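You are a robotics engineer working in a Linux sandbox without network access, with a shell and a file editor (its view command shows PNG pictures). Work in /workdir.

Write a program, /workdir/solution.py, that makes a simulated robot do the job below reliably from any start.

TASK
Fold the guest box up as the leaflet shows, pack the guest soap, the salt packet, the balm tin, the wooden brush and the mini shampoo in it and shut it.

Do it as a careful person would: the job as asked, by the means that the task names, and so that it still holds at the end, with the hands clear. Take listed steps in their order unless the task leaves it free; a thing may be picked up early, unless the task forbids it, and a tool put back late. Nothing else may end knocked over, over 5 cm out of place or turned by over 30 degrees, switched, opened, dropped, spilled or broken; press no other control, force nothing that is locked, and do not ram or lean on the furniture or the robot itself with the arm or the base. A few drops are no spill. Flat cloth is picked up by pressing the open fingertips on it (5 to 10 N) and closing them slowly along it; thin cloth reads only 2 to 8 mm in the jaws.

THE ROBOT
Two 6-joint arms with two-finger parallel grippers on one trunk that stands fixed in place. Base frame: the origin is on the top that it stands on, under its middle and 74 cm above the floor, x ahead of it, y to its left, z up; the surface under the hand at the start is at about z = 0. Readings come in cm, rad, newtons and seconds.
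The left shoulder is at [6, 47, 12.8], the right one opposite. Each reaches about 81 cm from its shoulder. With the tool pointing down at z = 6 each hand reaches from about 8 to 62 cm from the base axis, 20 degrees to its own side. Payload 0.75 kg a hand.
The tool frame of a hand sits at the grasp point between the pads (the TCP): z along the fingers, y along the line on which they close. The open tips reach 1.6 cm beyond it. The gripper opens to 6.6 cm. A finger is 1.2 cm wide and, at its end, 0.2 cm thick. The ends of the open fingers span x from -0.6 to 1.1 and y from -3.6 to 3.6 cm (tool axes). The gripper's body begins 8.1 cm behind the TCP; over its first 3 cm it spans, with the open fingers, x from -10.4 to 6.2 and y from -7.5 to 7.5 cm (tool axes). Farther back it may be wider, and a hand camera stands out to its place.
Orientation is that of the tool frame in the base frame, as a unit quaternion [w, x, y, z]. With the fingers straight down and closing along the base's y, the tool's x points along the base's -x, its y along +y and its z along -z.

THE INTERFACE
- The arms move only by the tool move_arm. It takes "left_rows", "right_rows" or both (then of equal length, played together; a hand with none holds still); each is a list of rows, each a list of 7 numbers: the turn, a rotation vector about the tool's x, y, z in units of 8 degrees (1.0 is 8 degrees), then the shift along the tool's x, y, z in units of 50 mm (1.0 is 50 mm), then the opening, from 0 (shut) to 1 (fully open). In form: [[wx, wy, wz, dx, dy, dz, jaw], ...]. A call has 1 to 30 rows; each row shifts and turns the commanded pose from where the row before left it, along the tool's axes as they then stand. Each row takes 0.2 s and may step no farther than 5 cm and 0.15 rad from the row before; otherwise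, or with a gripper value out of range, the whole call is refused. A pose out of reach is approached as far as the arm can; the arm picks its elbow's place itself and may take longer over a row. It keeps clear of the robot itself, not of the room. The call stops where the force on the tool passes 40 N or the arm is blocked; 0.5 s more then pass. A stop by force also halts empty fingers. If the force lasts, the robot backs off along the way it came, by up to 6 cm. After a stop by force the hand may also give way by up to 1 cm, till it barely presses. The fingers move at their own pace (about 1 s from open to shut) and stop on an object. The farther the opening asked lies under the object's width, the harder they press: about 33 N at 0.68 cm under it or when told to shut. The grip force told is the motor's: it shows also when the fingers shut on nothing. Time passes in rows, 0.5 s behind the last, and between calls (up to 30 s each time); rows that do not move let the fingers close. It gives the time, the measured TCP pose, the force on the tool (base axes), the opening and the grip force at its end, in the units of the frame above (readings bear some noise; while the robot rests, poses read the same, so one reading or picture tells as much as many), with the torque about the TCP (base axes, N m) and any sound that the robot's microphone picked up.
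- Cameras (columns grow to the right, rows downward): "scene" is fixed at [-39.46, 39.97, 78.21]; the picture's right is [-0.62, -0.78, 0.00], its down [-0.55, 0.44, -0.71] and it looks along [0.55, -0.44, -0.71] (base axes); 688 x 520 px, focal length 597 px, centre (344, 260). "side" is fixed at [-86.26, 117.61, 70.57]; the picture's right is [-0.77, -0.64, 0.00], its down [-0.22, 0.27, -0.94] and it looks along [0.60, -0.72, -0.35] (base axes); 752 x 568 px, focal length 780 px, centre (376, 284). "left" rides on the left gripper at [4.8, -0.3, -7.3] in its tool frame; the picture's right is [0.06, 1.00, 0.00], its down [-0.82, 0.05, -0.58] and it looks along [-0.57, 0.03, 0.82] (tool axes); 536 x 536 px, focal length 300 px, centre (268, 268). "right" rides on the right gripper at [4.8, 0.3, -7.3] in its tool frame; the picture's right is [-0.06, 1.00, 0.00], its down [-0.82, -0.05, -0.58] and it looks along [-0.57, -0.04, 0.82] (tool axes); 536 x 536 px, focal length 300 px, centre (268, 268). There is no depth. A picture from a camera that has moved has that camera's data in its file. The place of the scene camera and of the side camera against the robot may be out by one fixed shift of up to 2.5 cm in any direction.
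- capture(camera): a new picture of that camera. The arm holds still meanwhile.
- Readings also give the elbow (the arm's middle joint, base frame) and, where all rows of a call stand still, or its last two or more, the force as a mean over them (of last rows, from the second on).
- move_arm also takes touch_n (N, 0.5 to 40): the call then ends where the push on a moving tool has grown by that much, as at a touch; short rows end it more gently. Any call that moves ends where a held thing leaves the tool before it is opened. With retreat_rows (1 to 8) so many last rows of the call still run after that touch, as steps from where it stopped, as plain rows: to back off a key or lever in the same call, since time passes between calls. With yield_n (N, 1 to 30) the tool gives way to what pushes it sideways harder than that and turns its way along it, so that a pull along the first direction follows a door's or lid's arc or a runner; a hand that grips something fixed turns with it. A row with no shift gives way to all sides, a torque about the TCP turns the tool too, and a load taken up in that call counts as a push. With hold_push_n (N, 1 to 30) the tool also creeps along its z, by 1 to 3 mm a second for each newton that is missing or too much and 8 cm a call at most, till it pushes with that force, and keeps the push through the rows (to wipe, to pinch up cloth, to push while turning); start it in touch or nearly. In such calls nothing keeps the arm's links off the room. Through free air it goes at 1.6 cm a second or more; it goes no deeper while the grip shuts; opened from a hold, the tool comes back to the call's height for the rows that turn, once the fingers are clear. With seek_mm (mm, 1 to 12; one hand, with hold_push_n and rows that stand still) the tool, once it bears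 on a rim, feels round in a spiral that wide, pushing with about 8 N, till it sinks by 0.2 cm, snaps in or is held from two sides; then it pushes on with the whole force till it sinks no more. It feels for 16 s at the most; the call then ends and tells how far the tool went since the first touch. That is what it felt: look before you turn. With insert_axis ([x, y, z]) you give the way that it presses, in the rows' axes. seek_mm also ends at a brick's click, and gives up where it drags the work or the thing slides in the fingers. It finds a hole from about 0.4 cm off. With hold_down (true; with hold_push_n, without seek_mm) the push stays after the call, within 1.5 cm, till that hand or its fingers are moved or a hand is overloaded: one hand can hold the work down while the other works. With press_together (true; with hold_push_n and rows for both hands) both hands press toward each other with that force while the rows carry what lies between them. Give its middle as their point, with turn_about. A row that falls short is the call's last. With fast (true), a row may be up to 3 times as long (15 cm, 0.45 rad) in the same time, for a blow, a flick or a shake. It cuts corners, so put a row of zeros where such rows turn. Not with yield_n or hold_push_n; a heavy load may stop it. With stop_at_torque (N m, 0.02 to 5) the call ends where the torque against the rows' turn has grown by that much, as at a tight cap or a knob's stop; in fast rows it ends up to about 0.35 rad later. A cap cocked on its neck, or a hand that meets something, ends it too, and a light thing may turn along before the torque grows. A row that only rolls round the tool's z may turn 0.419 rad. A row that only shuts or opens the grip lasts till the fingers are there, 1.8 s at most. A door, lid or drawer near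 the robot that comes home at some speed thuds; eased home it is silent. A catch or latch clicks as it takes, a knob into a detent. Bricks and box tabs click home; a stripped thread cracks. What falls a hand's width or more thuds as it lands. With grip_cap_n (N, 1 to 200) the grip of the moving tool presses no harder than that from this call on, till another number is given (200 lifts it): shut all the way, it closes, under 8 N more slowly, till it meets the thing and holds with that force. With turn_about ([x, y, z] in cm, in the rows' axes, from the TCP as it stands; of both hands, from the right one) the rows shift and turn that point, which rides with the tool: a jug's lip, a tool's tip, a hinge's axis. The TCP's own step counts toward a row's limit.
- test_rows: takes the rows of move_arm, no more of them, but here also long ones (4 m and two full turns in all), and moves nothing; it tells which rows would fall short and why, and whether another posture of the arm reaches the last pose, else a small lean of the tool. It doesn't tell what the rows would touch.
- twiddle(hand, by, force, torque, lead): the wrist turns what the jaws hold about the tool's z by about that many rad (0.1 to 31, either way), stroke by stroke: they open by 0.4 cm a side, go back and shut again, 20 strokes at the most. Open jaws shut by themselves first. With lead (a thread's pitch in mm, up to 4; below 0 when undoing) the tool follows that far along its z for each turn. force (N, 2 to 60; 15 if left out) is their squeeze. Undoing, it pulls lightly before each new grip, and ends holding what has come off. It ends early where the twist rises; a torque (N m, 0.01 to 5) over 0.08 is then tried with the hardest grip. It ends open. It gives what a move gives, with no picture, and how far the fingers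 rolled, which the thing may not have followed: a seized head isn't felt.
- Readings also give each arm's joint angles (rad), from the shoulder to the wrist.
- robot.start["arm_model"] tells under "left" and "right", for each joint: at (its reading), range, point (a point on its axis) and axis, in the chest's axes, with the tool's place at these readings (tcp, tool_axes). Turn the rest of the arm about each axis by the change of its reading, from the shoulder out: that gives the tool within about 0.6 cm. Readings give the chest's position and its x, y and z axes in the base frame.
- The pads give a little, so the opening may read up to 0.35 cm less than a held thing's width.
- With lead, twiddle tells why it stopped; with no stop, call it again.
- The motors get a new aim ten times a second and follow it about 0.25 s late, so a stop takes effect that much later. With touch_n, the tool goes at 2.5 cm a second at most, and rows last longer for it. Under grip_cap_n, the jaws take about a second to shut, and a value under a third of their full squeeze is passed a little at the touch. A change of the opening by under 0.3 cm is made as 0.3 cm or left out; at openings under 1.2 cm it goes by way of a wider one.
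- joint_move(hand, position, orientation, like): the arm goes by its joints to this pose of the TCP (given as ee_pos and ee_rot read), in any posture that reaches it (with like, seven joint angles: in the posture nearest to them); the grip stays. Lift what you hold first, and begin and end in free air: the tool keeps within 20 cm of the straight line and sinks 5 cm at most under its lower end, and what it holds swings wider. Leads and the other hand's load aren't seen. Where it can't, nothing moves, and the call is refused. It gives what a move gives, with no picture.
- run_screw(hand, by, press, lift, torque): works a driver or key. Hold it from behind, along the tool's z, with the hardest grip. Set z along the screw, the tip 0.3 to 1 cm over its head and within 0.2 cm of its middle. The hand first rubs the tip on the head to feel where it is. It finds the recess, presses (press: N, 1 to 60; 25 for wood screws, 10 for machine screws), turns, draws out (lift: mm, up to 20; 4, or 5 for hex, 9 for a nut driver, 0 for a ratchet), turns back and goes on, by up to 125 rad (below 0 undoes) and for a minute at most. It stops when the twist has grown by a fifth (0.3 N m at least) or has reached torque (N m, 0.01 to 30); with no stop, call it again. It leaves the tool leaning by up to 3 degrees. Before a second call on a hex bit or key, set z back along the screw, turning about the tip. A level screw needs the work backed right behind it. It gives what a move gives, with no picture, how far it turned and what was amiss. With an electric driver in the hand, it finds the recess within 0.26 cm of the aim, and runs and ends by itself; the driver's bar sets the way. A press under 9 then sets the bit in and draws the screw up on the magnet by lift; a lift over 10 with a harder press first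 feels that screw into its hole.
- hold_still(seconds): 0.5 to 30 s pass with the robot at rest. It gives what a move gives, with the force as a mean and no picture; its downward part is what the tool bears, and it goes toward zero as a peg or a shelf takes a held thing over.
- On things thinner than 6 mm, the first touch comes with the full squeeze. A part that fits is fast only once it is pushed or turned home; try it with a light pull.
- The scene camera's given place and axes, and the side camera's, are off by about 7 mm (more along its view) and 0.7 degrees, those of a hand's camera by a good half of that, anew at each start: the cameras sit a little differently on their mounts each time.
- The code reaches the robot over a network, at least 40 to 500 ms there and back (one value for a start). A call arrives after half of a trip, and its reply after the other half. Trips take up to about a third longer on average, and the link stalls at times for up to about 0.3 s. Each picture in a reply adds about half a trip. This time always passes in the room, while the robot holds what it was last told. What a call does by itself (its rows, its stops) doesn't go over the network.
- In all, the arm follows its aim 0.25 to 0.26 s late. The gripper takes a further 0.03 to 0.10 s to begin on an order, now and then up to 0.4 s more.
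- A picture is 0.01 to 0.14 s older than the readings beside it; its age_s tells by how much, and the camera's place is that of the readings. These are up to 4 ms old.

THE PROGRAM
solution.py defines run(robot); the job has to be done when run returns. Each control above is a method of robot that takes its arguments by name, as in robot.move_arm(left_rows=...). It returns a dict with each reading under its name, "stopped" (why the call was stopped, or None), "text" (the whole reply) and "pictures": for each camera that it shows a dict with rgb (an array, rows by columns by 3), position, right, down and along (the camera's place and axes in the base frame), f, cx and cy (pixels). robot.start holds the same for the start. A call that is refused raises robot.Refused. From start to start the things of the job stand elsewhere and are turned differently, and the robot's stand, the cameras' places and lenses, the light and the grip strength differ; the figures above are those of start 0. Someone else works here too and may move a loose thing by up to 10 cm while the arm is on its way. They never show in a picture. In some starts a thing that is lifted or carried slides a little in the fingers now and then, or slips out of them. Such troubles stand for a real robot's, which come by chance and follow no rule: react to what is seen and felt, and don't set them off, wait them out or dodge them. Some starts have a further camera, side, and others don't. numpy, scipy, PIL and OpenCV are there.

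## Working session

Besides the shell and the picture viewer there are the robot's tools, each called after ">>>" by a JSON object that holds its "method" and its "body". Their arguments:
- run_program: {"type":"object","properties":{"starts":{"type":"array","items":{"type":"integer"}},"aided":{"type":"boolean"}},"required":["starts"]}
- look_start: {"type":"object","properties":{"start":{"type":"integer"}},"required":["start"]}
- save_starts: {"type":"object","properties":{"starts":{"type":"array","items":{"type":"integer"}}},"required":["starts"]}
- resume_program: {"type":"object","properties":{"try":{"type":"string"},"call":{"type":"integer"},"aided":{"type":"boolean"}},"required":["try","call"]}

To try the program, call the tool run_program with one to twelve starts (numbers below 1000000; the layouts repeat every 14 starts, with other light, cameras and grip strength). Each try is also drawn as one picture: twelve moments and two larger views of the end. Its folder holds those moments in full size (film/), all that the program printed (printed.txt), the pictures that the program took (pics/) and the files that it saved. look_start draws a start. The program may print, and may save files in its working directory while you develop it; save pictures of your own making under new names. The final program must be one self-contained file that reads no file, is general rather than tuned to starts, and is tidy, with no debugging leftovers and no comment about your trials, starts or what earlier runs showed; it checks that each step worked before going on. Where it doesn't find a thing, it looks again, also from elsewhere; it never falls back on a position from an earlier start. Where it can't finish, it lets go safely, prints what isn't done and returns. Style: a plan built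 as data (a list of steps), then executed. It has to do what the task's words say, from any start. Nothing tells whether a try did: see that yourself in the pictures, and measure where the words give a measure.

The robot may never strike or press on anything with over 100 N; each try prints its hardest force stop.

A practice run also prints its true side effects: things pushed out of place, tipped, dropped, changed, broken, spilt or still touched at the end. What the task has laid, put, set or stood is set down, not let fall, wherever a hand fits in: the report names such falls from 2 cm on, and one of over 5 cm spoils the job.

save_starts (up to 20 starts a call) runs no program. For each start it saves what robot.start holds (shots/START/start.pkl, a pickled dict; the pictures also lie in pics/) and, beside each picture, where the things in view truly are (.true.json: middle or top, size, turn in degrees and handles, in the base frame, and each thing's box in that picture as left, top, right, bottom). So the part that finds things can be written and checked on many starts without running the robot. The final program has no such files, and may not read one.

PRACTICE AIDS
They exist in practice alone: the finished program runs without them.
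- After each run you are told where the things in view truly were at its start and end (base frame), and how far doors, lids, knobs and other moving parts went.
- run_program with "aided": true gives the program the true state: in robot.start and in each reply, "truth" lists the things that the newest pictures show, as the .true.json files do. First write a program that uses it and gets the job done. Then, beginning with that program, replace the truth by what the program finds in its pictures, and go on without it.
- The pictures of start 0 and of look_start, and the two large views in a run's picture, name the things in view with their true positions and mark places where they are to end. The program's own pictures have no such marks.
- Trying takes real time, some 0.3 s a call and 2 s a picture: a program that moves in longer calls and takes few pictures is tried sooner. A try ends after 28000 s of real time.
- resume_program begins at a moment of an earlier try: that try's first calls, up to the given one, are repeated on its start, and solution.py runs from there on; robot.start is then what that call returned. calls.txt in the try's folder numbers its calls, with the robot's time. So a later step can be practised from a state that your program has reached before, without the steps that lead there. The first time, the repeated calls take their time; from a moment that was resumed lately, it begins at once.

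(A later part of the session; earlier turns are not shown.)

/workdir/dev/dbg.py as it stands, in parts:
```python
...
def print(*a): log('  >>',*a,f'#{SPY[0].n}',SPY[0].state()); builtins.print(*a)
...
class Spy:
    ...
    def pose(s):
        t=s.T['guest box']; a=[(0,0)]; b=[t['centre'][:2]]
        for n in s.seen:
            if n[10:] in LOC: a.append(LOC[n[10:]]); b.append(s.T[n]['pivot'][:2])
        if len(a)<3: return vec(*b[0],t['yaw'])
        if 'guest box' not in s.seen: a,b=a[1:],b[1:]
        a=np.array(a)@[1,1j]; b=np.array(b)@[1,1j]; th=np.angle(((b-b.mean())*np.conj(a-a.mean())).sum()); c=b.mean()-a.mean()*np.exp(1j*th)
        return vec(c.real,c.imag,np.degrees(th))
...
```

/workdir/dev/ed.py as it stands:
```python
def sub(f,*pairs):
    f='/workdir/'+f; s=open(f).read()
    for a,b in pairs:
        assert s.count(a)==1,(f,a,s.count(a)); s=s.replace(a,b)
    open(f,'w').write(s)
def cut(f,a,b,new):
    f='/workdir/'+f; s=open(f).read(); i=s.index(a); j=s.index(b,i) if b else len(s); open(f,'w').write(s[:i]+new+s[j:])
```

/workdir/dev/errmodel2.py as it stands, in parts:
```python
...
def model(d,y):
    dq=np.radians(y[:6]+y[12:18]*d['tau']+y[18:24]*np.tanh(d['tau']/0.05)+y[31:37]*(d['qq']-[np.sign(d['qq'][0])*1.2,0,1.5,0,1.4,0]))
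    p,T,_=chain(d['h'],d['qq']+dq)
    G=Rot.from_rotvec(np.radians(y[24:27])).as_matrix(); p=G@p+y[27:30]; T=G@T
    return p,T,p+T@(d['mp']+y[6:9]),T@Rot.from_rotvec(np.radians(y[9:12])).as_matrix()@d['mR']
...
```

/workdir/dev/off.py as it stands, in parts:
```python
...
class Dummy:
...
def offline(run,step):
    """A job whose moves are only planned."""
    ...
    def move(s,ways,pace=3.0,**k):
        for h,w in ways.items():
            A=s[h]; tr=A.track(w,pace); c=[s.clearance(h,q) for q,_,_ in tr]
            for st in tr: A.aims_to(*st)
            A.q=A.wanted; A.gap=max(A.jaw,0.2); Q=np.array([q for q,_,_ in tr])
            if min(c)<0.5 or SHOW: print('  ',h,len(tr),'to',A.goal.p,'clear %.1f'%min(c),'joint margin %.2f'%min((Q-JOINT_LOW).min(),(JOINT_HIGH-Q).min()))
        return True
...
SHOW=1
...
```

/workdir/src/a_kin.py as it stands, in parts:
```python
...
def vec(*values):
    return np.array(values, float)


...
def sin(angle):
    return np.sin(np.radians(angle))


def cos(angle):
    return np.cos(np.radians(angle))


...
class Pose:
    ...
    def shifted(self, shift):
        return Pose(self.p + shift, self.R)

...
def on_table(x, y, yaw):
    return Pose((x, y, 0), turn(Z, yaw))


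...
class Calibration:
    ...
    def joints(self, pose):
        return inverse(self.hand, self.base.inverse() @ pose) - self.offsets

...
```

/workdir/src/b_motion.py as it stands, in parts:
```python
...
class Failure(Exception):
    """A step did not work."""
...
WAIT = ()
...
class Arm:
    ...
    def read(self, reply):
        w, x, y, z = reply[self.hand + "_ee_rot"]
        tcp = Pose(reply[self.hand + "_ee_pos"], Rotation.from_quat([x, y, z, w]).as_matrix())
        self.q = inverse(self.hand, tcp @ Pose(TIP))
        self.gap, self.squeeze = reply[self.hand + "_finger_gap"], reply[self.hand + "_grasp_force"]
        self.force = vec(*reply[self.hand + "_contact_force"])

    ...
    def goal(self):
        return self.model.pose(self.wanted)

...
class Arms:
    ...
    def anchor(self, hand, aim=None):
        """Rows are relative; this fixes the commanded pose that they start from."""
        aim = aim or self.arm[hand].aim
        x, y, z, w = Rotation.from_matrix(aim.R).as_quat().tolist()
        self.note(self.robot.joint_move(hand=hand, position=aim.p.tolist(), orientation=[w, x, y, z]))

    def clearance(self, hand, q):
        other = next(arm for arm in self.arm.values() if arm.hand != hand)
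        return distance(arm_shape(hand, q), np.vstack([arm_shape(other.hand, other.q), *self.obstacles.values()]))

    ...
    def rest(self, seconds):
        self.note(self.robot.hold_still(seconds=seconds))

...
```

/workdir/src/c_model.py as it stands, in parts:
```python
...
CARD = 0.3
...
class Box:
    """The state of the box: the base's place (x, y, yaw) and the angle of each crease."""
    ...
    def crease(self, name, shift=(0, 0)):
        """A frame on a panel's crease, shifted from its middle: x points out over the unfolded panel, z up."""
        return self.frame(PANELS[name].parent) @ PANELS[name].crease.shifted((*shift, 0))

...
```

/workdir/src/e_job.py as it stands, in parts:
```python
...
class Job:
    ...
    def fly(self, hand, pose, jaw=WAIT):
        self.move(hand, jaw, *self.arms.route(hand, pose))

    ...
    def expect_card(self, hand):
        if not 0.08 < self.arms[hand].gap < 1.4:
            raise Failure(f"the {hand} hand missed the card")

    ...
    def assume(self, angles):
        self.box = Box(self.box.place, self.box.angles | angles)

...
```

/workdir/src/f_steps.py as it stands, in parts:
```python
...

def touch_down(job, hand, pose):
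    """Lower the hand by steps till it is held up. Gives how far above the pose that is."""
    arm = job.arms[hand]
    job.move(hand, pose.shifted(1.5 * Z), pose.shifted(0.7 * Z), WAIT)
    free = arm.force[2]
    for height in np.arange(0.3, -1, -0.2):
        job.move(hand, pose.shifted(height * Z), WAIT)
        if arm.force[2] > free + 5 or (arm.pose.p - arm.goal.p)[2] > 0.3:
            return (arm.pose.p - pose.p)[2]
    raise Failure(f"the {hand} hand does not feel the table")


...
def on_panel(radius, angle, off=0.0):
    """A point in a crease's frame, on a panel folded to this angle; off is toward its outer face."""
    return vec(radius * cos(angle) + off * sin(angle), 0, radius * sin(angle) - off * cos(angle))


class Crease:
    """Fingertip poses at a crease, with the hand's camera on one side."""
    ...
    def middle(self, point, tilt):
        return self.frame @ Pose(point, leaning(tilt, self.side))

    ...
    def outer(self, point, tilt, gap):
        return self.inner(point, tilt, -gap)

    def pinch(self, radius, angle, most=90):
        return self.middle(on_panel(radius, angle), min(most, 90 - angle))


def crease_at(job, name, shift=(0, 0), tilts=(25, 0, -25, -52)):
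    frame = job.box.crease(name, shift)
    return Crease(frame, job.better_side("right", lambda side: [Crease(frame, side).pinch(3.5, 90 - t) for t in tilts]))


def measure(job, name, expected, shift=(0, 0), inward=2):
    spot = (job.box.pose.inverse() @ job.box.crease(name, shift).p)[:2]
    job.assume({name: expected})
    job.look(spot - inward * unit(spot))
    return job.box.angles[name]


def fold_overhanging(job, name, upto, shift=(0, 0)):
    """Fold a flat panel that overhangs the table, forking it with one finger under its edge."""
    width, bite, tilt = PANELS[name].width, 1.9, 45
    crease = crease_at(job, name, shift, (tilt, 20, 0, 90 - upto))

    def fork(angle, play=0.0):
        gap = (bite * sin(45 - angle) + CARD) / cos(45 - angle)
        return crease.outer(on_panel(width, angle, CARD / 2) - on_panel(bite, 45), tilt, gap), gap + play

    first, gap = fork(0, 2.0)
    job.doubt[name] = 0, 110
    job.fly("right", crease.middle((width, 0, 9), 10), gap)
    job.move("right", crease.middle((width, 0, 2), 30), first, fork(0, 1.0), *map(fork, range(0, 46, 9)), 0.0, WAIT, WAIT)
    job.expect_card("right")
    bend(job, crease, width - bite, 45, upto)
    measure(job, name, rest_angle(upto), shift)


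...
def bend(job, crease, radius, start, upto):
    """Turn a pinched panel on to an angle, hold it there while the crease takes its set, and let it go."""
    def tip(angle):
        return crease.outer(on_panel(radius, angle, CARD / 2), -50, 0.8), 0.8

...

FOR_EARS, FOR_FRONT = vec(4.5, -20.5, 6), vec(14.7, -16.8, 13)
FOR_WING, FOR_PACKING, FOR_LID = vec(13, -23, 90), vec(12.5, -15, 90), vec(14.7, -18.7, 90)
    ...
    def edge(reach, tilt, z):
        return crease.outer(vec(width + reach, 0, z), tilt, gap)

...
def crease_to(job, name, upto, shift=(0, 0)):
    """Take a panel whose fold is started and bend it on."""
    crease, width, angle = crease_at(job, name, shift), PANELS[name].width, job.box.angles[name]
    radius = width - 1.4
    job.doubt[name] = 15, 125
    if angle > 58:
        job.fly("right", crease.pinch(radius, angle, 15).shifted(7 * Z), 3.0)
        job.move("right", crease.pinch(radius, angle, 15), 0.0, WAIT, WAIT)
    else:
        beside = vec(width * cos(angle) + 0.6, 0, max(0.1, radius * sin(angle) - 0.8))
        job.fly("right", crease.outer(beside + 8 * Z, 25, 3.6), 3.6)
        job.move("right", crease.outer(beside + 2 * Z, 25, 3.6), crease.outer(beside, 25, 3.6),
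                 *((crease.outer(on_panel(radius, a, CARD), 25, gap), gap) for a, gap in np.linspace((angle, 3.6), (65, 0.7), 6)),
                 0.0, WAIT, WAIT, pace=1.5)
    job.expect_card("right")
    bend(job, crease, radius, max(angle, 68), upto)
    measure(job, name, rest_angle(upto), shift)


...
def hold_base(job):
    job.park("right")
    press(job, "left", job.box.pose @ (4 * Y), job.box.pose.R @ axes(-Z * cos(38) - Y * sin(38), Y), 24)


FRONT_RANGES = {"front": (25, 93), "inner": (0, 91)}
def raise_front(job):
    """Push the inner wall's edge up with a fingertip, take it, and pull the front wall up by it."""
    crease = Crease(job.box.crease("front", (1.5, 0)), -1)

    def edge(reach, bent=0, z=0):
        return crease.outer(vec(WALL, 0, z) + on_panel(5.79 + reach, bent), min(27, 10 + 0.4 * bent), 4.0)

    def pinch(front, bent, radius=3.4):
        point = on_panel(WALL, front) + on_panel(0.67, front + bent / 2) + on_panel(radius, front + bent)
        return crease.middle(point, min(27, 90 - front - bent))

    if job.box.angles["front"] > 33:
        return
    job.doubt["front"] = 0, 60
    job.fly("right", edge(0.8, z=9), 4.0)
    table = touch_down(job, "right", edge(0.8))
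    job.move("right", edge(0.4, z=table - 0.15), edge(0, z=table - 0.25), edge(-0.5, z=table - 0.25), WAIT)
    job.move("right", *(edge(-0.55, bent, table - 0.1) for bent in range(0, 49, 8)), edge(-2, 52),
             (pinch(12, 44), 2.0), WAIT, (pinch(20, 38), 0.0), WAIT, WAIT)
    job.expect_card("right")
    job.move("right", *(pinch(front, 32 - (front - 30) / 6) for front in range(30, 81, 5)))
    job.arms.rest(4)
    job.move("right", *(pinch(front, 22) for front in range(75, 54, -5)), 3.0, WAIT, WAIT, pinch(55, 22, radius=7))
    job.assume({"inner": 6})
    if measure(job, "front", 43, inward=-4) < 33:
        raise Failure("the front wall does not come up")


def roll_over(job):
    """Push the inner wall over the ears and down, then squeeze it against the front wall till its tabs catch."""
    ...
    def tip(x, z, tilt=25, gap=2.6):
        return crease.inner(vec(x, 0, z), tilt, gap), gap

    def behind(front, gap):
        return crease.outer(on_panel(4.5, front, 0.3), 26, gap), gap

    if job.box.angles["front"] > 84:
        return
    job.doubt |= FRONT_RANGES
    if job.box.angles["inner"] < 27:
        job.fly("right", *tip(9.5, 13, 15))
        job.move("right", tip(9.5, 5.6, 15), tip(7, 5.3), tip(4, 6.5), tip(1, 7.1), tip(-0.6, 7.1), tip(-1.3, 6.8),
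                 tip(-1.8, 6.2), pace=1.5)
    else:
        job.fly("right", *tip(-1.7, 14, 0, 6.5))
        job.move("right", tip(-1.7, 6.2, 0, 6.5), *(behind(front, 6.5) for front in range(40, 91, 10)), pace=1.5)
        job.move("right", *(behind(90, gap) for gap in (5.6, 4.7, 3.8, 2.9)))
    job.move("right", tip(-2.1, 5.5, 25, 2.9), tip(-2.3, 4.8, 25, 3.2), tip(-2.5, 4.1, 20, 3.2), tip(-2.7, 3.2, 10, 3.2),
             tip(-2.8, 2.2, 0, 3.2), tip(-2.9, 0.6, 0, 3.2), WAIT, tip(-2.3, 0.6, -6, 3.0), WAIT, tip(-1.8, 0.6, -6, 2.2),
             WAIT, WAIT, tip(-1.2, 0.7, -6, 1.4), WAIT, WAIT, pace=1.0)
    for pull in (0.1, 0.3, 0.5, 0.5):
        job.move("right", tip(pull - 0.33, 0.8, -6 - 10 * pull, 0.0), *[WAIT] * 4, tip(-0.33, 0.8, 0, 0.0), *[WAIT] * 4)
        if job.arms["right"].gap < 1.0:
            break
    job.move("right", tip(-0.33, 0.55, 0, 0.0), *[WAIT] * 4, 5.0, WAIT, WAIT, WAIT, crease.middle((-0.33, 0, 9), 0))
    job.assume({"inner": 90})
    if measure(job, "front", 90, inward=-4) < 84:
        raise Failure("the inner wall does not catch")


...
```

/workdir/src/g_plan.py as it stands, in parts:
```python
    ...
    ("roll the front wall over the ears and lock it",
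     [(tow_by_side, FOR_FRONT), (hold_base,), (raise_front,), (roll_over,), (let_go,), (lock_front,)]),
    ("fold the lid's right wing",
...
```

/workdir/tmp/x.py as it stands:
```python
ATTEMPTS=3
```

>>> {"method": "run_program", "body": {"starts": [26,15,17,21,23], "aided": true}}

```text
start 26: the program ran to its end; ended at 451 s after 177 calls; force stops 0; side effects: none; picture: runs/106_start26/film.png
truly, at the start (base frame, cm): guest box middle [4.4, -18.3, 0.2], turned 7.0 degrees; guest soap middle [16.9, -59.0, 1.1], turned 53.0 degrees; guest box inside top [4.4, -18.1, 0.3], turned 7.0 degrees; salt packet middle [52.0, 22.9, 1.1], turned -16.0 degrees; balm tin middle [31.6, -42.5, 1.0], turned -71.0 degrees; wooden brush middle [8.0, 21.6, 1.1], turned -8.0 degrees; mini shampoo middle [20.2, 26.7, 1.1], turned -1.0 degrees; pocket tissue pack middle [49.0, 37.0, 5.3], turned -98.0 degrees; bath salts jar middle [50.0, -54.0, 5.5], turned -90.0 degrees; bubble bath bottle middle [51.0, -64.0, 11.5], turned -104.0 degrees; guest box right front ear middle [18.0, -28.4, 0.2], turned to -0.0 degrees (shut 90.0, open 0.0); guest box inner wall middle [6.6, -35.9, 0.2], turned to -0.0 degrees (shut 90.0, open 0.0); guest box wall top middle [6.2, -33.0, 0.2], turned to -0.0 degrees (shut 90.0, open 0.0); guest box front wall middle [5.8, -30.0, 0.2], turned to -0.0 degrees (shut 90.0, open 0.0); colour catcher box middle [51.0, 83.0, 7.5], turned -100.0 degrees; guest box right side middle [16.6, -16.8, 0.2], turned to 0.0 degrees (shut 90.0, open 0.0)
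truly, at the end (base frame, cm): guest box middle [-2.1, -20.6, 0.2], turned 5.0 degrees; guest soap middle [16.9, -59.0, 1.1], turned 53.0 degrees; guest box inside top [-2.2, -20.4, 0.3], turned 5.0 degrees; salt packet middle [52.0, 22.9, 1.1], turned -16.0 degrees; balm tin middle [31.6, -42.5, 1.0], turned -71.0 degrees; wooden brush middle [8.0, 21.6, 1.1], turned -8.0 degrees; mini shampoo middle [20.2, 26.7, 1.1], turned -1.0 degrees; guest box right side middle [9.4, -19.6, 2.0], turned to 42.8 degrees (shut 90.0, open 0.0); guest box right back ear middle [8.4, -7.9, 2.0], turned to 0.1 degrees (shut 90.0, open 0.0); guest box right front ear middle [10.4, -31.3, 2.0], turned to 0.3 degrees (shut 90.0, open 0.0); guest box back wall middle [-3.1, -8.8, 0.2], turned to -0.0 degrees (shut 90.0, open 0.0); guest box right lid wing middle [7.2, 3.7, 0.2], turned to 0.7 degrees (shut 90.0, open 0.0); guest box front wall middle [-1.2, -32.4, 0.2], turned to 0.1 degrees (shut 90.0, open 0.0); guest box wall top middle [-0.9, -35.3, 0.2], turned to -0.1 degrees (shut 90.0, open 0.0); guest box lid middle [-4.0, 2.5, 0.2], turned to 0.0 degrees (shut 90.0, open 0.0); guest box left side middle [-12.4, -21.4, 2.8], turned to 77.0 degrees (shut 90.0, open 0.0)
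truly, parts that move: guest box right front ear turns from 90 (shut) to 0 (open) degrees: -0 at the start, -0 to 0.3 on the way, 0.3 at the end; guest box inner wall turns from 90 (shut) to 0 (open) degrees: -0 at the start, -0 to -0 on the way, -0 at the end; guest box wall top turns from 90 (shut) to 0 (open) degrees: -0 at the start, -0.1 to -0 on the way, -0.1 at the end; guest box front wall turns from 90 (shut) to 0 (open) degrees: -0 at the start, -0 to 0.3 on the way, 0.1 at the end; guest box right side turns from 90 (shut) to 0 (open) degrees: 0 at the start, 0 to 85.2 on the way, 42.8 at the end; guest box back wall turns from 90 (shut) to 0 (open) degrees: -0 at the start, -0.4 to 0.2 on the way, -0 at the end; guest box right back ear turns from 90 (shut) to 0 (open) degrees: 0 at the start, 0 to 0.2 on the way, 0.1 at the end; guest box left side turns from 90 (shut) to 0 (open) degrees: 0 at the start, 0 to 133.9 on the way, 77 at the end
stand both side walls up: the right hand missed the card
stand both side walls up: the right hand missed the card
stand both side walls up: the right hand missed the card
Not done: stand both side walls up; fold the ears in; roll the front wall over the ears and lock it; fold the lid's right wing; fold the lid's left wing and its flap; tow the box to where both hands reach in; pack the guest soap; pack the salt packet; pack the balm tin; pack the wooden brush; pack the mini shampoo; shut the lid

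start 15: the program ran to its end; ended at 1161 s after 394 calls; force stops 0; side effects: none; picture: runs/106_start15/film.png
truly, at the start (base frame, cm): guest box middle [18.8, -30.7, 0.2], turned 170.0 degrees; guest soap middle [33.1, -52.5, 1.1], turned 125.0 degrees; guest box inside top [18.8, -30.9, 0.3], turned 170.0 degrees; salt packet middle [14.8, 25.1, 1.1], turned 39.0 degrees; balm tin middle [47.2, -42.7, 1.0], turned 15.0 degrees; wooden brush middle [24.2, 2.1, 1.1], turned -104.0 degrees; mini shampoo middle [20.7, 12.3, 1.1], turned -44.0 degrees; pocket tissue pack middle [54.0, 37.0, 5.3], turned -98.0 degrees; guest box left side middle [30.9, -32.8, 0.2], turned to 0.0 degrees (shut 90.0, open 0.0); guest box left front ear middle [32.9, -21.2, 0.2], turned to -0.0 degrees (shut 90.0, open 0.0); guest box front wall middle [20.8, -19.0, 0.2], turned to -0.0 degrees (shut 90.0, open 0.0); guest box left back ear middle [28.9, -44.4, 0.2], turned to 0.0 degrees (shut 90.0, open 0.0); guest box wall top middle [21.3, -16.1, 0.2], turned to -0.0 degrees (shut 90.0, open 0.0); guest box back wall middle [16.8, -42.3, 0.2], turned to -0.0 degrees (shut 90.0, open 0.0); guest box inner wall middle [21.8, -13.2, 0.2], turned to -0.0 degrees (shut 90.0, open 0.0); guest box leaflet middle [50.8, -9.7, 13.3], turned -88.0 degrees
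truly, at the end (base frame, cm): guest box middle [13.7, -18.4, 0.2], turned 90.0 degrees; guest soap middle [16.8, -21.9, 1.4], turned -88.0 degrees; guest box inside top [13.5, -18.4, 0.3], turned 90.0 degrees; salt packet middle [17.7, -14.3, 1.4], turned 90.0 degrees; balm tin middle [10.7, -23.7, 1.3], turned 84.0 degrees; wooden brush middle [7.6, -17.4, 1.4], turned -86.0 degrees; mini shampoo middle [12.3, -16.3, 1.4], turned -89.0 degrees; guest box left lid wing middle [13.4, -27.4, 3.2], turned to 93.9 degrees (shut 90.0, open 0.0); guest box wall top middle [22.6, -18.4, 5.5], turned to 85.3 degrees (shut 90.0, open 0.0); guest box lid middle [13.1, -18.4, 5.3], turned to 92.0 degrees (shut 90.0, open 0.0); guest box left side middle [13.7, -28.0, 2.8], turned to 89.4 degrees (shut 90.0, open 0.0); guest box left front ear middle [22.5, -25.1, 2.8], turned to 89.6 degrees (shut 90.0, open 0.0); guest box lid flap middle [21.8, -18.4, 3.0], turned to 88.1 degrees (shut 90.0, open 0.0); guest box inner wall middle [22.2, -18.4, 2.9], turned to 93.9 degrees (shut 90.0, open 0.0); guest box front wall middle [22.9, -18.4, 2.8], turned to 89.5 degrees (shut 90.0, open 0.0); guest box left back ear middle [4.9, -25.1, 2.8], turned to 89.9 degrees (shut 90.0, open 0.0)
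truly, parts that move: guest box left side turns from 90 (shut) to 0 (open) degrees: 0 at the start, 0 to 148.2 on the way, 89.4 at the end; guest box left front ear turns from 90 (shut) to 0 (open) degrees: -0 at the start, -27.8 to 150.6 on the way, 89.6 at the end; guest box front wall turns from 90 (shut) to 0 (open) degrees: -0 at the start, -0 to 91 on the way, 89.5 at the end; guest box left back ear turns from 90 (shut) to 0 (open) degrees: 0 at the start, -27.9 to 153.8 on the way, 89.9 at the end; guest box wall top turns from 90 (shut) to 0 (open) degrees: -0 at the start, -0 to 90.9 on the way, 85.3 at the end; guest box back wall turns from 90 (shut) to 0 (open) degrees: -0 at the start, -2.3 to 90.5 on the way, 88.9 at the end; guest box inner wall turns from 90 (shut) to 0 (open) degrees: -0 at the start, -0 to 109.7 on the way, 93.9 at the end; guest box right side turns from 90 (shut) to 0 (open) degrees: 0 at the start, 0 to 146.7 on the way, 89.4 at the end

start 17: the program ran to its end; ended at 1268 s after 398 calls; force stops 0; side effects: none; picture: runs/106_start17/film.png
truly, at the start (base frame, cm): guest box middle [13.0, -17.2, 0.2], turned 10.0 degrees; guest soap middle [29.5, -39.2, 1.1], turned -18.0 degrees; guest box inside top [13.0, -17.0, 0.3], turned 10.0 degrees; salt packet middle [21.0, 25.8, 1.1], turned -44.0 degrees; balm tin middle [28.0, -47.7, 1.0], turned -97.0 degrees; wooden brush middle [9.6, 29.0, 1.1], turned -165.0 degrees; mini shampoo middle [20.7, 35.8, 1.1], turned -94.0 degrees; guest box leaflet middle [42.9, -9.6, 13.3], turned -96.0 degrees; guest box right front ear middle [27.2, -26.6, 0.2], turned to -0.0 degrees (shut 90.0, open 0.0); guest box right back ear middle [23.1, -3.4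, 0.2], turned to 0.0 degrees (shut 90.0, open 0.0); guest box right lid wing middle [20.0, 7.9, 0.2], turned to 0.0 degrees (shut 90.0, open 0.0); guest box inner wall middle [16.1, -34.6, 0.2], turned to -0.0 degrees (shut 90.0, open 0.0); guest box wall top middle [15.6, -31.7, 0.2], turned to -0.0 degrees (shut 90.0, open 0.0); guest box right side middle [25.1, -15.0, 0.2], turned to 0.0 degrees (shut 90.0, open 0.0); guest box front wall middle [15.1, -28.8, 0.2], turned to -0.0 degrees (shut 90.0, open 0.0); guest box lid middle [8.9, 5.6, 0.2], turned to 0.0 degrees (shut 90.0, open 0.0)
truly, at the end (base frame, cm): guest box middle [15.7, -18.0, 0.2], turned 90.0 degrees; guest soap middle [18.9, -21.9, 1.4], turned 91.0 degrees; guest box inside top [15.5, -18.0, 0.3], turned 90.0 degrees; salt packet middle [19.4, -13.8, 1.4], turned -90.0 degrees; balm tin middle [12.7, -23.4, 1.3], turned -7.0 degrees; wooden brush middle [9.5, -17.2, 1.4], turned 94.0 degrees; mini shampoo middle [14.0, -14.5, 1.4], turned 91.0 degrees; guest box left lid wing middle [15.5, -27.1, 3.4], turned to 91.1 degrees (shut 90.0, open 0.0); guest box left side middle [15.7, -27.7, 2.8], turned to 89.2 degrees (shut 90.0, open 0.0); guest box lid middle [15.1, -18.0, 5.5], turned to 89.8 degrees (shut 90.0, open 0.0); guest box wall top middle [24.5, -18.0, 5.5], turned to 82.9 degrees (shut 90.0, open 0.0); guest box left front ear middle [24.5, -24.7, 2.8], turned to 89.6 degrees (shut 90.0, open 0.0); guest box left back ear middle [6.8, -24.7, 2.8], turned to 89.8 degrees (shut 90.0, open 0.0); guest box lid flap middle [23.8, -18.0, 3.3], turned to 90.3 degrees (shut 90.0, open 0.0); guest box inner wall middle [24.1, -18.0, 2.9], turned to 96.3 degrees (shut 90.0, open 0.0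); guest box front wall middle [24.8, -18.0, 2.8], turned to 89.5 degrees (shut 90.0, open 0.0)
truly, parts that move: guest box right front ear turns from 90 (shut) to 0 (open) degrees: -0 at the start, -31.3 to 150.8 on the way, 89.6 at the end; guest box right back ear turns from 90 (shut) to 0 (open) degrees: 0 at the start, -31.7 to 153.6 on the way, 89.6 at the end; guest box right lid wing turns from 90 (shut) to 0 (open) degrees: 0 at the start, 0 to 150.4 on the way, 88.3 at the end; guest box inner wall turns from 90 (shut) to 0 (open) degrees: -0 at the start, -0 to 109.9 on the way, 96.3 at the end; guest box wall top turns from 90 (shut) to 0 (open) degrees: -0 at the start, -0 to 87 on the way, 82.9 at the end; guest box right side turns from 90 (shut) to 0 (open) degrees: 0 at the start, 0 to 149.3 on the way, 89.2 at the end; guest box front wall turns from 90 (shut) to 0 (open) degrees: -0 at the start, -0 to 90.6 on the way, 89.5 at the end; guest box lid turns from 90 (shut) to 0 (open) degrees: 0 at the start, -3.2 to 89.8 on the way, 89.8 at the end

start 21: the program ran to its end; ended at 764 s after 257 calls; force stops 2, the hardest at 47 N; side effects: none; picture: runs/106_start21/film.png
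truly, at the start (base frame, cm): guest box middle [7.2, -19.6, 0.2], turned 5.0 degrees; guest soap middle [43.3, -38.6, 1.1], turned 79.0 degrees; guest box inside top [7.2, -19.4, 0.3], turned 5.0 degrees; salt packet middle [24.2, 30.7, 1.1], turned 14.0 degrees; balm tin middle [28.7, -36.0, 1.0], turned 167.0 degrees; wooden brush middle [1.7, 25.2, 1.1], turned -95.0 degrees; mini shampoo middle [15.8, 29.6, 1.1], turned 83.0 degrees; guest box leaflet middle [46.2, -1.3, 13.3], turned -82.0 degrees; guest box right back ear middle [18.4, -6.8, 0.2], turned to 0.0 degrees (shut 90.0, open 0.0); guest box right lid wing middle [16.3, 4.8, 0.2], turned to 0.0 degrees (shut 90.0, open 0.0); guest box right front ear middle [20.5, -30.2, 0.2], turned to -0.0 degrees (shut 90.0, open 0.0); guest box right side middle [19.5, -18.5, 0.2], turned to 0.0 degrees (shut 90.0, open 0.0); guest box back wall middle [6.1, -7.8, 0.2], turned to -0.0 degrees (shut 90.0, open 0.0); guest box lid middle [5.1, 3.4, 0.2], turned to 0.0 degrees (shut 90.0, open 0.0); guest box lid flap middle [4.1, 14.2, 0.2], turned to 0.0 degrees (shut 90.0, open 0.0); guest box front wall middle [8.3, -31.4, 0.2], turned to -0.0 degrees (shut 90.0, open 0.0)
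truly, at the end (base frame, cm): guest box middle [14.8, -16.5, 0.2], turned 15.0 degrees; guest soap middle [43.3, -38.6, 1.1], turned 79.0 degrees; guest box inside top [14.7, -16.3, 0.3], turned 15.0 degrees; salt packet middle [24.2, 30.7, 1.1], turned 14.0 degrees; balm tin middle [30.4, -36.1, 1.0], turned 152.0 degrees; wooden brush middle [1.7, 25.2, 1.1], turned -95.0 degrees; mini shampoo middle [15.8, 29.6, 1.1], turned 83.0 degrees; guest box inner wall middle [17.4, -26.1, 5.6], turned to 64.1 degrees (shut 90.0, open 0.0); guest box wall top middle [18.1, -28.6, 4.5], turned to 50.0 degrees (shut 90.0, open 0.0); guest box front wall middle [17.7, -27.0, 2.2], turned to 49.3 degrees (shut 90.0, open 0.0); guest box left front ear middle [10.6, -26.8, 2.9], turned to 88.6 degrees (shut 90.0, open 0.0); guest box right front ear middle [23.7, -23.2, 2.9], turned to 89.7 degrees (shut 90.0, open 0.0); guest box left side middle [5.4, -19.0, 2.8], turned to 88.2 degrees (shut 90.0, open 0.0); guest box right side middle [24.2, -13.9, 2.8], turned to 87.9 degrees (shut 90.0, open 0.0); guest box left back ear middle [5.9, -9.8, 2.9], turned to 91.0 degrees (shut 90.0, open 0.0); guest box right back ear middle [19.0, -6.2, 2.9], turned to 90.2 degrees (shut 90.0, open 0.0)
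truly, parts that move: guest box right back ear turns from 90 (shut) to 0 (open) degrees: 0 at the start, -31.7 to 153.3 on the way, 90.2 at the end; guest box right lid wing turns from 90 (shut) to 0 (open) degrees: 0 at the start, 0 to 0.7 on the way, 0.6 at the end; guest box right front ear turns from 90 (shut) to 0 (open) degrees: -0 at the start, -31.3 to 152 on the way, 89.7 at the end; guest box right side turns from 90 (shut) to 0 (open) degrees: 0 at the start, 0 to 149.3 on the way, 87.9 at the end; guest box back wall turns from 90 (shut) to 0 (open) degrees: -0 at the start, -2.5 to 0.3 on the way, 0 at the end; guest box lid turns from 90 (shut) to 0 (open) degrees: 0 at the start, -0.4 to 0.1 on the way, -0.1 at the end; guest box lid flap turns from 90 (shut) to 0 (open) degrees: 0 at the start, 0 to 1.3 on the way, 0 at the end; guest box front wall turns from 90 (shut) to 0 (open) degrees: -0 at the start, -0 to 90.6 on the way, 49.3 at the end
roll the front wall over the ears and lock it: the right arm was stopped
roll the front wall over the ears and lock it: the right arm was stopped
roll the front wall over the ears and lock it: the front wall does not stay up
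Not done: roll the front wall over the ears and lock it; fold the lid's right wing; fold the lid's left wing and its flap; tow the box to where both hands reach in; pack the guest soap; pack the salt packet; pack the balm tin; pack the wooden brush; pack the mini shampoo; shut the lid

start 23: the program ran to its end; ended at 668 s after 246 calls; force stops 3, the hardest at 54 N; side effects: none; picture: runs/106_start23/film.png
truly, at the start (base frame, cm): guest box middle [8.6, -19.5, 0.2], turned 7.0 degrees; guest soap middle [45.6, -41.9, 1.1], turned 110.0 degrees; guest box inside top [8.5, -19.3, 0.3], turned 7.0 degrees; salt packet middle [35.2, 16.9, 1.1], turned -168.0 degrees; balm tin middle [28.5, -47.0, 1.0], turned 154.0 degrees; wooden brush middle [3.5, 31.1, 1.1], turned 7.0 degrees; mini shampoo middle [25.4, 15.0, 1.1], turned 78.0 degrees; guest box right front ear middle [22.2, -29.7, 0.2], turned to -0.0 degrees (shut 90.0, open 0.0); pocket tissue pack middle [54.0, 37.0, 5.3], turned -98.0 degrees; guest box inner wall middle [10.7, -37.1, 0.2], turned to -0.0 degrees (shut 90.0, open 0.0); guest box wall top middle [10.3, -34.2, 0.2], turned to -0.0 degrees (shut 90.0, open 0.0); guest box front wall middle [10.0, -31.2, 0.2], turned to -0.0 degrees (shut 90.0, open 0.0); guest box right side middle [20.8, -18.0, 0.2], turned to 0.0 degrees (shut 90.0, open 0.0); guest box leaflet middle [43.6, -11.8, 13.3], turned -84.0 degrees; bath salts jar middle [55.0, -54.0, 5.5], turned -90.0 degrees; guest box left front ear middle [-2.3, -32.6, 0.2], turned to -0.0 degrees (shut 90.0, open 0.0)
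truly, at the end (base frame, cm): guest box middle [14.8, -15.8, 0.2], turned 14.0 degrees; guest soap middle [45.6, -41.9, 1.1], turned 110.0 degrees; guest box inside top [14.8, -15.6, 0.3], turned 14.0 degrees; salt packet middle [35.2, 16.9, 1.1], turned -168.0 degrees; balm tin middle [28.5, -47.0, 1.0], turned 154.0 degrees; wooden brush middle [3.5, 31.1, 1.1], turned 7.0 degrees; mini shampoo middle [25.4, 15.0, 1.1], turned 78.0 degrees; guest box right back ear middle [19.4, -5.6, 3.0], turned to 90.6 degrees (shut 90.0, open 0.0); guest box left back ear middle [6.0, -8.9, 2.9], turned to 90.2 degrees (shut 90.0, open 0.0); guest box back wall middle [12.0, -4.3, 0.2], turned to 0.0 degrees (shut 90.0, open 0.0); guest box inner wall middle [19.0, -32.9, 1.2], turned to 17.8 degrees (shut 90.0, open 0.0); guest box right side middle [24.4, -13.4, 2.8], turned to 85.8 degrees (shut 90.0, open 0.0); guest box left side middle [5.3, -18.2, 2.8], turned to 87.3 degrees (shut 90.0, open 0.0); guest box wall top middle [18.4, -30.2, 0.2], turned to 3.2 degrees (shut 90.0, open 0.0); guest box front wall middle [17.6, -27.3, 0.2], turned to 0.4 degrees (shut 90.0, open 0.0); guest box right front ear middle [23.7, -22.8, 3.0], turned to 88.5 degrees (shut 90.0, open 0.0)
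truly, parts that move: guest box right front ear turns from 90 (shut) to 0 (open) degrees: -0 at the start, -28.2 to 150.9 on the way, 88.5 at the end; guest box inner wall turns from 90 (shut) to 0 (open) degrees: -0 at the start, -0 to 28 on the way, 17.8 at the end; guest box wall top turns from 90 (shut) to 0 (open) degrees: -0 at the start, -0 to 8.5 on the way, 3.2 at the end; guest box front wall turns from 90 (shut) to 0 (open) degrees: -0 at the start, -0 to 2 on the way, 0.4 at the end; guest box right side turns from 90 (shut) to 0 (open) degrees: 0 at the start, 0 to 148.5 on the way, 85.8 at the end; guest box left front ear turns from 90 (shut) to 0 (open) degrees: -0 at the start, -27.6 to 150.1 on the way, 87.9 at the end; guest box right back ear turns from 90 (shut) to 0 (open) degrees: 0 at the start, -28.5 to 154.1 on the way, 90.6 at the end; guest box lid flap turns from 90 (shut) to 0 (open) degrees: 0 at the start, 0 to 1 on the way, 0 at the end
roll the front wall over the ears and lock it: the right arm was stopped
roll the front wall over the ears and lock it: the right arm was stopped
roll the front wall over the ears and lock it: the right arm was stopped
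Not done: roll the front wall over the ears and lock it; fold the lid's right wing; fold the lid's left wing and its flap; tow the box to where both hands reach in; pack the guest soap; pack the salt packet; pack the balm tin; pack the wooden brush; pack the mini shampoo; shut the lid
```

```bash
cd /workdir; dev/lg 5 '>>|!!|Error|^35|^27|END' | cut -c1-190
```

```text
runs/106_start15/
   !! #199 ['heard: click, click']
27 #266 start_fold flap d 0.10 -0.12 0.11  | 11.6 -14.2 88.2 tilt 1 L=-1 LF=80
35 #394 shut_lid d 0.04 0.03 0.19 IW-3 | 13.7 -18.4 89.7 
END 1161
runs/106_start17/
   !! #208 ['heard: click, click']
27 #266 start_fold flap d 0.01 0.00 -0.14  | 13.4 -14.9 87.5 LF=78
35 #398 shut_lid d -0.04 0.02 -0.33 IW-6 L+5 | 15.7 -18.0 90.0 
END 1268
runs/106_start21/
   !! #96 ['stopped in row 14 (right hand): the held thing left the tool; the commanded pose is now the measured one']
   !! #173 ['stopped in row 4 (right hand): the force on the tool passed its limit at 47 N (the readings are from after the stop); the commanded pose is now the measured one']
  >> roll the front wall over the ears and lock it: the right arm was stopped #173 | 15.0 -17.1 13.2 
   !! #201 ['stopped in row 10 (right hand): the force on the tool passed its limit at 47 N (the readings are from after the stop); the commanded pose is now the measured one']
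  >> roll the front wall over the ears and lock it: the right arm was stopped #201 | 14.8 -16.8 14.1 
  >> roll the front wall over the ears and lock it: the front wall does not stay up #251 | 14.8 -16.5 15.3 FW=49 WT=50
  >> Not done: roll the front wall over the ears and lock it; fold the lid's right wing; fold the lid's left wing and its flap; tow the box to where both hands reach in; pack the guest soap;
END 763
runs/106_start23/
   !! #110 ['stopped in row 13 (right hand): the held thing left the tool; the commanded pose is now the measured one']
   !! #187 ['stopped in row 4 (right hand): the force on the tool passed its limit at 43 N (the readings are from after the stop); the commanded pose is now the measured one']
  >> roll the front wall over the ears and lock it: the right arm was stopped #187 | 14.4 -16.7 13.0 
   !! #213 ['stopped in row 4 (right hand): the force on the tool passed its limit at 40 N (the readings are from after the stop); the commanded pose is now the measured one']
  >> roll the front wall over the ears and lock it: the right arm was stopped #213 | 14.6 -16.6 12.9 
   !! #240 ['stopped in row 10 (right hand): the force on the tool passed its limit at 54 N (the readings are from after the stop); the commanded pose is now the measured one']
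  >> roll the front wall over the ears and lock it: the right arm was stopped #240 | 14.7 -16.1 13.9 
  >> Not done: roll the front wall over the ears and lock it; fold the lid's right wing; fold the lid's left wing and its flap; tow the box to where both hands reach in; pack the guest soap;
END 668
runs/106_start26/
  >> stand both side walls up: the right hand missed the card #123 | 0.0 -20.1 4.1 RS=42
  >> stand both side walls up: the right hand missed the card #142 | 2.3 -20.5 4.9 RS=40
   !! #162 ['stopped in row 10 (right hand): the held thing left the tool; the commanded pose is now the measured one']
  >> stand both side walls up: the right hand missed the card #171 | -2.1 -20.6 4.7 RS=43
  >> Not done: stand both side walls up; fold the ears in; roll the front wall over the ears and lock it; fold the lid's right wing; fold the lid's left wing and its flap; tow the box to whe
END 451
```

```bash
cd /workdir && cut -c1-150 runs/106_start26/log.txt | head -42; sed -n '/^15 /,$p' runs/106_start21/log.txt | grep -v '!!' | cut -c1-150; sed -n '/^15 /,$p' runs/106_start23/log.txt | grep -v '!!'| cut -c1-150; python3 -c "
import cv2; a=cv2.imread('runs/106_start17/film.png'); print(a.shape); h=a.shape[0]; cv2.imwrite('tmp/a.png',a[int(h*0.55):])"
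```

```text
0 #5 clear_view d 2.63 1.06 0.12  | 4.4 -18.3 7.2 
  gauge -0.47 0.17 0.09 -14.3 [113, 147, 140, 158, 116]
1 #19 calibrate d 0.00 0.00 0.00  | 4.4 -18.3 7.2 
2 #40 drag_blank d 0.16 -0.10 -0.14  | -2.4 -19.9 5.8 
  gauge -0.50 0.14 0.05 -14.3 [123, 85, 127, 187, 246, 155, 160, 183]
3 #62 calibrate d 0.00 0.00 0.00  | -2.4 -19.9 5.8 
4 #73 fold_rear_ d 0.14 -0.03 0.22  | -2.1 -19.9 5.3 LS=78
5 #79 tow_by_sid d -0.09 0.06 -0.22  | 4.8 -20.4 6.2 LS=77
    prise #93 d 0.01 0.04 0.38 RS-5 | 3.5 -20.0 5.0 RS=9
    prise #107 d -0.08 0.01 0.22 RS-9 | 2.6 -20.0 4.0 RS=28
    prise #121 d -0.03 0.05 0.26  | 2.1 -20.0 4.3 RS=46
6 #121 start_fold right wall d -0.03 0.05 0.26  | 2.1 -20.0 4.3 
  >> stand both side walls up: the right hand missed the card #123 | 0.0 -20.1 4.1 RS=42
   recovered #134 d -0.01 -0.09 0.31  | 0.0 -20.1 4.1 
5 #140 tow_by_sid d 0.06 0.03 -0.13  | 4.6 -20.5 6.1 
  >> stand both side walls up: the right hand missed the card #142 | 2.3 -20.5 4.9 RS=40
   recovered #153 d 0.02 -0.02 0.44 RS+3 | 2.3 -20.5 4.9 
5 #159 tow_by_sid d 0.07 -0.06 -0.09 RS+3 | 4.7 -20.2 6.0 
   !! #162 ['stopped in row 10 (right hand): the held thing left the tool; the commanded pose is now the measured one']
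  >> stand both side walls up: the right hand missed the card #171 | -2.1 -20.6 4.7 RS=43
  >> Not done: stand both side walls up; fold the ears in; roll the front wall over the ears and lock it; fold the lid's right wing; fold the lid's le
END 451
15 #159 tow_by_sid d -0.04 -0.04 -0.04  | 15.0 -17.2 13.2 
16 #166 hold_base d -0.06 -0.10 -0.15  | 15.0 -17.1 13.3 
  #173 r at 20.3 -35.1 0.2 err 0.0 0.0 0.0 F -2 -5 12 gap 4.01 1 | 15.0 -17.1 13.2 
  >> roll the front wall over the ears and lock it: the right arm was stopped #173 | 15.0 -17.1 13.2 
   recovered #185 d 0.01 -0.00 -0.28  | 14.7 -17.1 13.2 
16 #192 hold_base d -0.00 0.10 -0.18  | 14.7 -17.2 13.1 
  #201 r at 19.8 -33.0 4.1 err 0.0 0.0 0.0 F -1 -2 -0 gap 3.59 1 | 14.8 -16.8 14.1 FW=8 IW=21 WT=8
  >> roll the front wall over the ears and lock it: the right arm was stopped #201 | 14.8 -16.8 14.1 
   recovered #213 d 0.07 -0.07 -0.22 FW+5 | 14.9 -16.6 15.4 FW=0 WT=3
16 #219 hold_base d 0.13 -0.00 -0.22 FW+5 | 14.9 -16.6 15.4 
17 #234 raise_fron d 0.06 -0.15 -0.22 IW-8 | 14.8 -16.5 15.3 IW=14
18 #242 roll_over d 0.01 0.05 -0.27 IW-25 | 14.8 -16.4 15.4 FW=90 IW=109 WT=69
19 #244 let_go d 0.03 0.04 -0.13 FW+40 IW+20 | 14.8 -16.4 15.3 FW=51 IW=64 WT=49
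  >> roll the front wall over the ears and lock it: the front wall does not stay up #251 | 14.8 -16.5 15.3 FW=49 WT=50
  >> Not done: roll the front wall over the ears and lock it; fold the lid's right wing; fold the lid's left wing and its flap; tow the box to where b
END 763
15 #174 tow_by_sid d -0.00 -0.14 0.27  | 14.4 -16.8 13.0 
16 #181 hold_base d 0.02 -0.13 0.09  | 14.4 -16.8 13.2 
  #187 r at 20.2 -34.4 0.4 err 0.0 0.0 0.0 F 0 9 8 gap 5.16 0 | 14.4 -16.7 13.0 
  >> roll the front wall over the ears and lock it: the right arm was stopped #187 | 14.4 -16.7 13.0 
   recovered #199 d 0.06 -0.16 0.13  | 14.7 -16.5 12.9 
16 #206 hold_base d 0.14 -0.08 0.13  | 14.6 -16.6 12.9 
  #213 r at 20.4 -34.3 0.4 err 0.0 0.0 0.0 F 1 -1 -1 gap 4.91 0 | 14.6 -16.6 12.9 
  >> roll the front wall over the ears and lock it: the right arm was stopped #213 | 14.6 -16.6 12.9 
   recovered #225 d 0.03 -0.11 0.03  | 14.8 -16.4 12.9 
16 #232 hold_base d 0.09 -0.12 0.03  | 14.7 -16.4 12.9 
  #240 r at 20.5 -32.5 4.3 err 0.0 0.0 0.0 F 1 -3 0 gap 3.78 1 | 14.7 -16.1 13.9 FW=2 IW=28 WT=8
  >> roll the front wall over the ears and lock it: the right arm was stopped #240 | 14.7 -16.1 13.9 
  >> Not done: roll the front wall over the ears and lock it; fold the lid's right wing; fold the lid's left wing and its flap; tow the box to where b
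END 668
(1000, 1280, 3)
```

View /workdir/tmp/a.png

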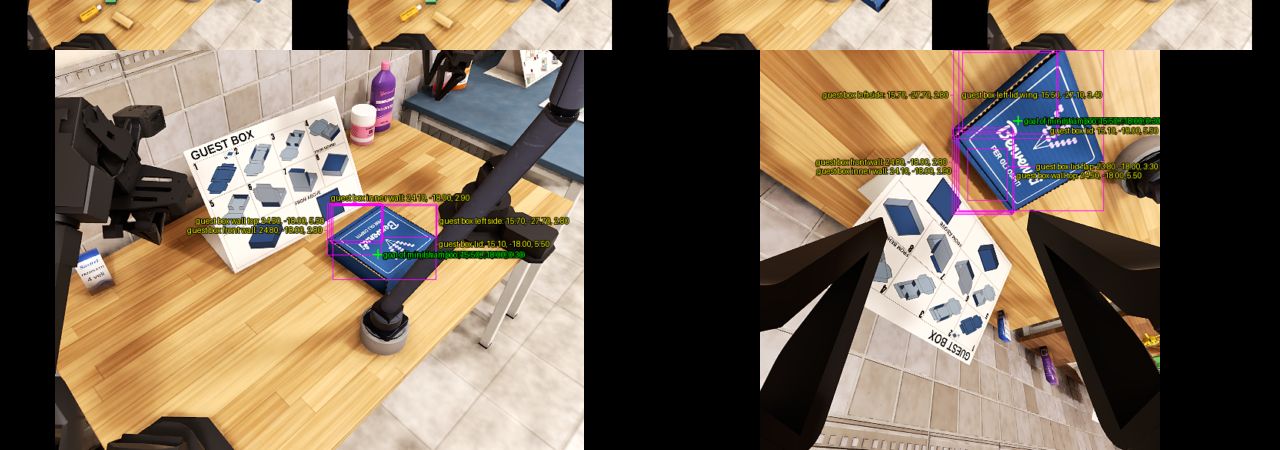

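```bash
cd /workdir && python3 - <<'EOF'
exec(open('/workdir/dev/ed.py').read())
sub('src/f_steps.py',
('''def touch_down(job, hand, pose):
    """Lower the hand by steps till it is held up. Gives how far above the pose that is."""''','''def touch_down(job, hand, pose, force=5):
    """Lower the hand by steps till it is held up with a force. Gives how far above the pose that is."""'''),
('''    for height in np.arange(0.3, -1, -0.2):''','''    for height in np.arange(0.3, -0.8 - force / 30, -0.2):'''),
('''free + 5 or (arm.pose.p - arm.goal.p)[2] > 0.3:''','''free + force or (arm.pose.p - arm.goal.p)[2] > 0.15 + force / 33:'''),
('''hand does not feel the table")''','''hand meets nothing")'''),
('''        return self.middle(on_panel(radius, angle), min(most, 90 - angle))
''','''        return self.middle(on_panel(radius, angle), min(most, 90 - angle))

    def fork(self, width, bite, angle, tilt, play=0.0):
        """The pose and opening with a panel's edge on the outer finger and the inner fingertip on its face."""
        slant = 90 - tilt - angle
        gap = (bite * sin(slant) + CARD) / cos(slant)
        return self.outer(on_panel(width, angle, CARD / 2) - on_panel(bite, 90 - tilt), tilt, gap), gap + play
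'''),
('''    def fork(angle, play=0.0):
        gap = (bite * sin(45 - angle) + CARD) / cos(45 - angle)
        return crease.outer(on_panel(width, angle, CARD / 2) - on_panel(bite, 45), tilt, gap), gap + play
''','''    def fork(angle, play=0.0):
        return crease.fork(width, bite, angle, tilt, play)
'''))
cut('src/f_steps.py','''        beside = vec(width * cos(angle)''','''    job.expect_card("right")
    bend(job, crease, radius, max''','''        first, gap = crease.fork(width, 1.6, angle, 25, 2.4)
        job.fly("right", first.shifted(8 * Z), gap)
        job.move("right", first, crease.fork(width, 1.6, angle, 25, 1.2),
                 *(crease.fork(width, 1.6, a, 25) for a in np.linspace(angle, 65, 5)), 0.0, WAIT, WAIT)
''')
sub('src/f_steps.py',('    radius = width - 1.4\n','    radius = width - 1.5\n'))
cut('src/f_steps.py','''    job.move("right", edge(0.4, z=table - 0.15)''','''    job.expect_card("right")
    job.move("right", *(pinch(front, 32''','''    for depth in (0.1, 0.18):
        if job.arms.move({"right": lifted(table - depth)}):
            job.arms.rest(4)
        else:
            job.arms.anchor("right")
        job.move("right", edge(0.8, 30), edge(0.8, 15), edge(0.8, z=table + 0.3))
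    job.move("right", *lifted(table), edge(-2, 52), (pinch(12, 44), 2.0), WAIT, (pinch(20, 38), 0.0), WAIT, WAIT)
''')
sub('src/f_steps.py',('''    def pinch(front, bent, radius=3.4):''','''    def lifted(z):
        return [edge(0.4, z=z), edge(0, z=z), edge(-0.4, z=z), *(edge(-0.75, bent, z) for bent in (0, 0, *range(4, 49, 7)))]

    def pinch(front, bent, radius=3.4):'''),
('''    """Push the inner wall's edge up with a fingertip, take it, and pull the front wall up by it."""''',
 '''    """Lift the inner wall's edge till it stays off the table, then take it and pull the front wall up by it."""'''))
cut('src/f_steps.py','''    job.move("right", tip(-0.33, 0.55, 0, 0.0)''','','''    job.move("right", tip(-0.33, 0.7, -5, 0.0), tip(-0.1, 0.6, -10, 0.0), *[WAIT] * 4)
    job.move("right", 2.2, WAIT, WAIT, (crease.middle((-0.33, 0, 1), 0), 5.0), WAIT, crease.middle((-0.33, 0, 8), 0))


def lock_front(job):
    """Press on the front wall's top till its tabs click into the base."""
    top = Crease(job.box.crease("front"), -1).middle((-0.42, 0, 5.7), 0) @ on_table(0, 0, -35)
    job.doubt |= FRONT_RANGES
    job.fly("right", top.shifted(3 * Z), 0.0)
    touch_down(job, "right", top, 22)
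    job.arms.rest(6)
    job.move("right", top.shifted(6 * Z))
    job.assume({"inner": 90})
    if measure(job, "front", 90, inward=-4) < 84:
        raise Failure("the front wall does not stay up")
    job.assume(dict.fromkeys(("front", "inner", "left wall", "right wall", "left front ear", "right front ear"), 90))


''')
sub('src/g_plan.py',('(roll_over,), (let_go,), (lock_front,)','(roll_over,), (lock_front,), (let_go,)'))
EOF
python3 - <<'EOF'
exec(open('/workdir/dev/off.py').read())
for pl in ((14.7,-16.8,13),(14,-17.5,10),(15.4,-16,16)):
  job=offline('106_start21',16); job.look=lambda *a,**k:None; job.box=Box(pl,job.box.angles); SHOW=0
  touch_down=lambda job,h,p,f=0:(job.move(h,p),0)[1]
  hold_base(job); raise_front(job); roll_over(job)
  for yaw in (-35,0,35):
    top = Crease(job.box.crease("front"), -1).middle((-0.42, 0, 5.7), 0) @ on_table(0, 0, yaw)
    print(yaw,job.box.pose.R.T@top.R[:,0],job.arms.clearance('right',job.arms['right'].model.joints(top)))
EOF
echo "FRAMES.update({17:'front',18:'front',19:'front'}); ATTEMPTS=2" > tmp/x.py; dev/mk 106_start21:17 106_start23:17 --last 20 --loud 17,18,19 -x tmp/x.py
```

```text
-35 [-0.82 -0.57  0.  ] 4.906636927597193
0 [-1. -0.  0.] 3.3546615933544373
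35 [-0.82  0.57  0.  ] 4.3996997584666495
   right 17 to [ 16.17 -25.78   5.8 ] clear -0.3 joint margin 0.36
-35 [-0.82 -0.57  0.  ] 4.927310581936107
0 [-1. -0.  0.] 3.4418772749461577
35 [-0.82  0.57  0.  ] 4.46623644795025
-35 [-0.82 -0.57  0.  ] 4.892297967048039
0 [-1. -0.  0.] 3.273870498971634
35 [-0.82  0.57  0.  ] 4.339526537673699
resume 106_start21 call 166 [552.0]
resume 106_start23 call 181 [546.8]
```

```bash
cd /workdir && sed -i 's/vec(14.7, -16.8, 13)/vec(14.8, -16.5, 14)/; s/tip(9.5, 13, 15)/tip(9.3, 13, 12)/; s/tip(9.5, 5.6, 15)/tip(9.3, 5.5, 12)/' src/f_steps.py && dev/mk 106_start21:17 106_start23:17 --last 20 --loud 17,18,19 -x tmp/x.py
```

```text
resume 106_start21 call 166 [552.0]
resume 106_start23 call 181 [546.8]
```

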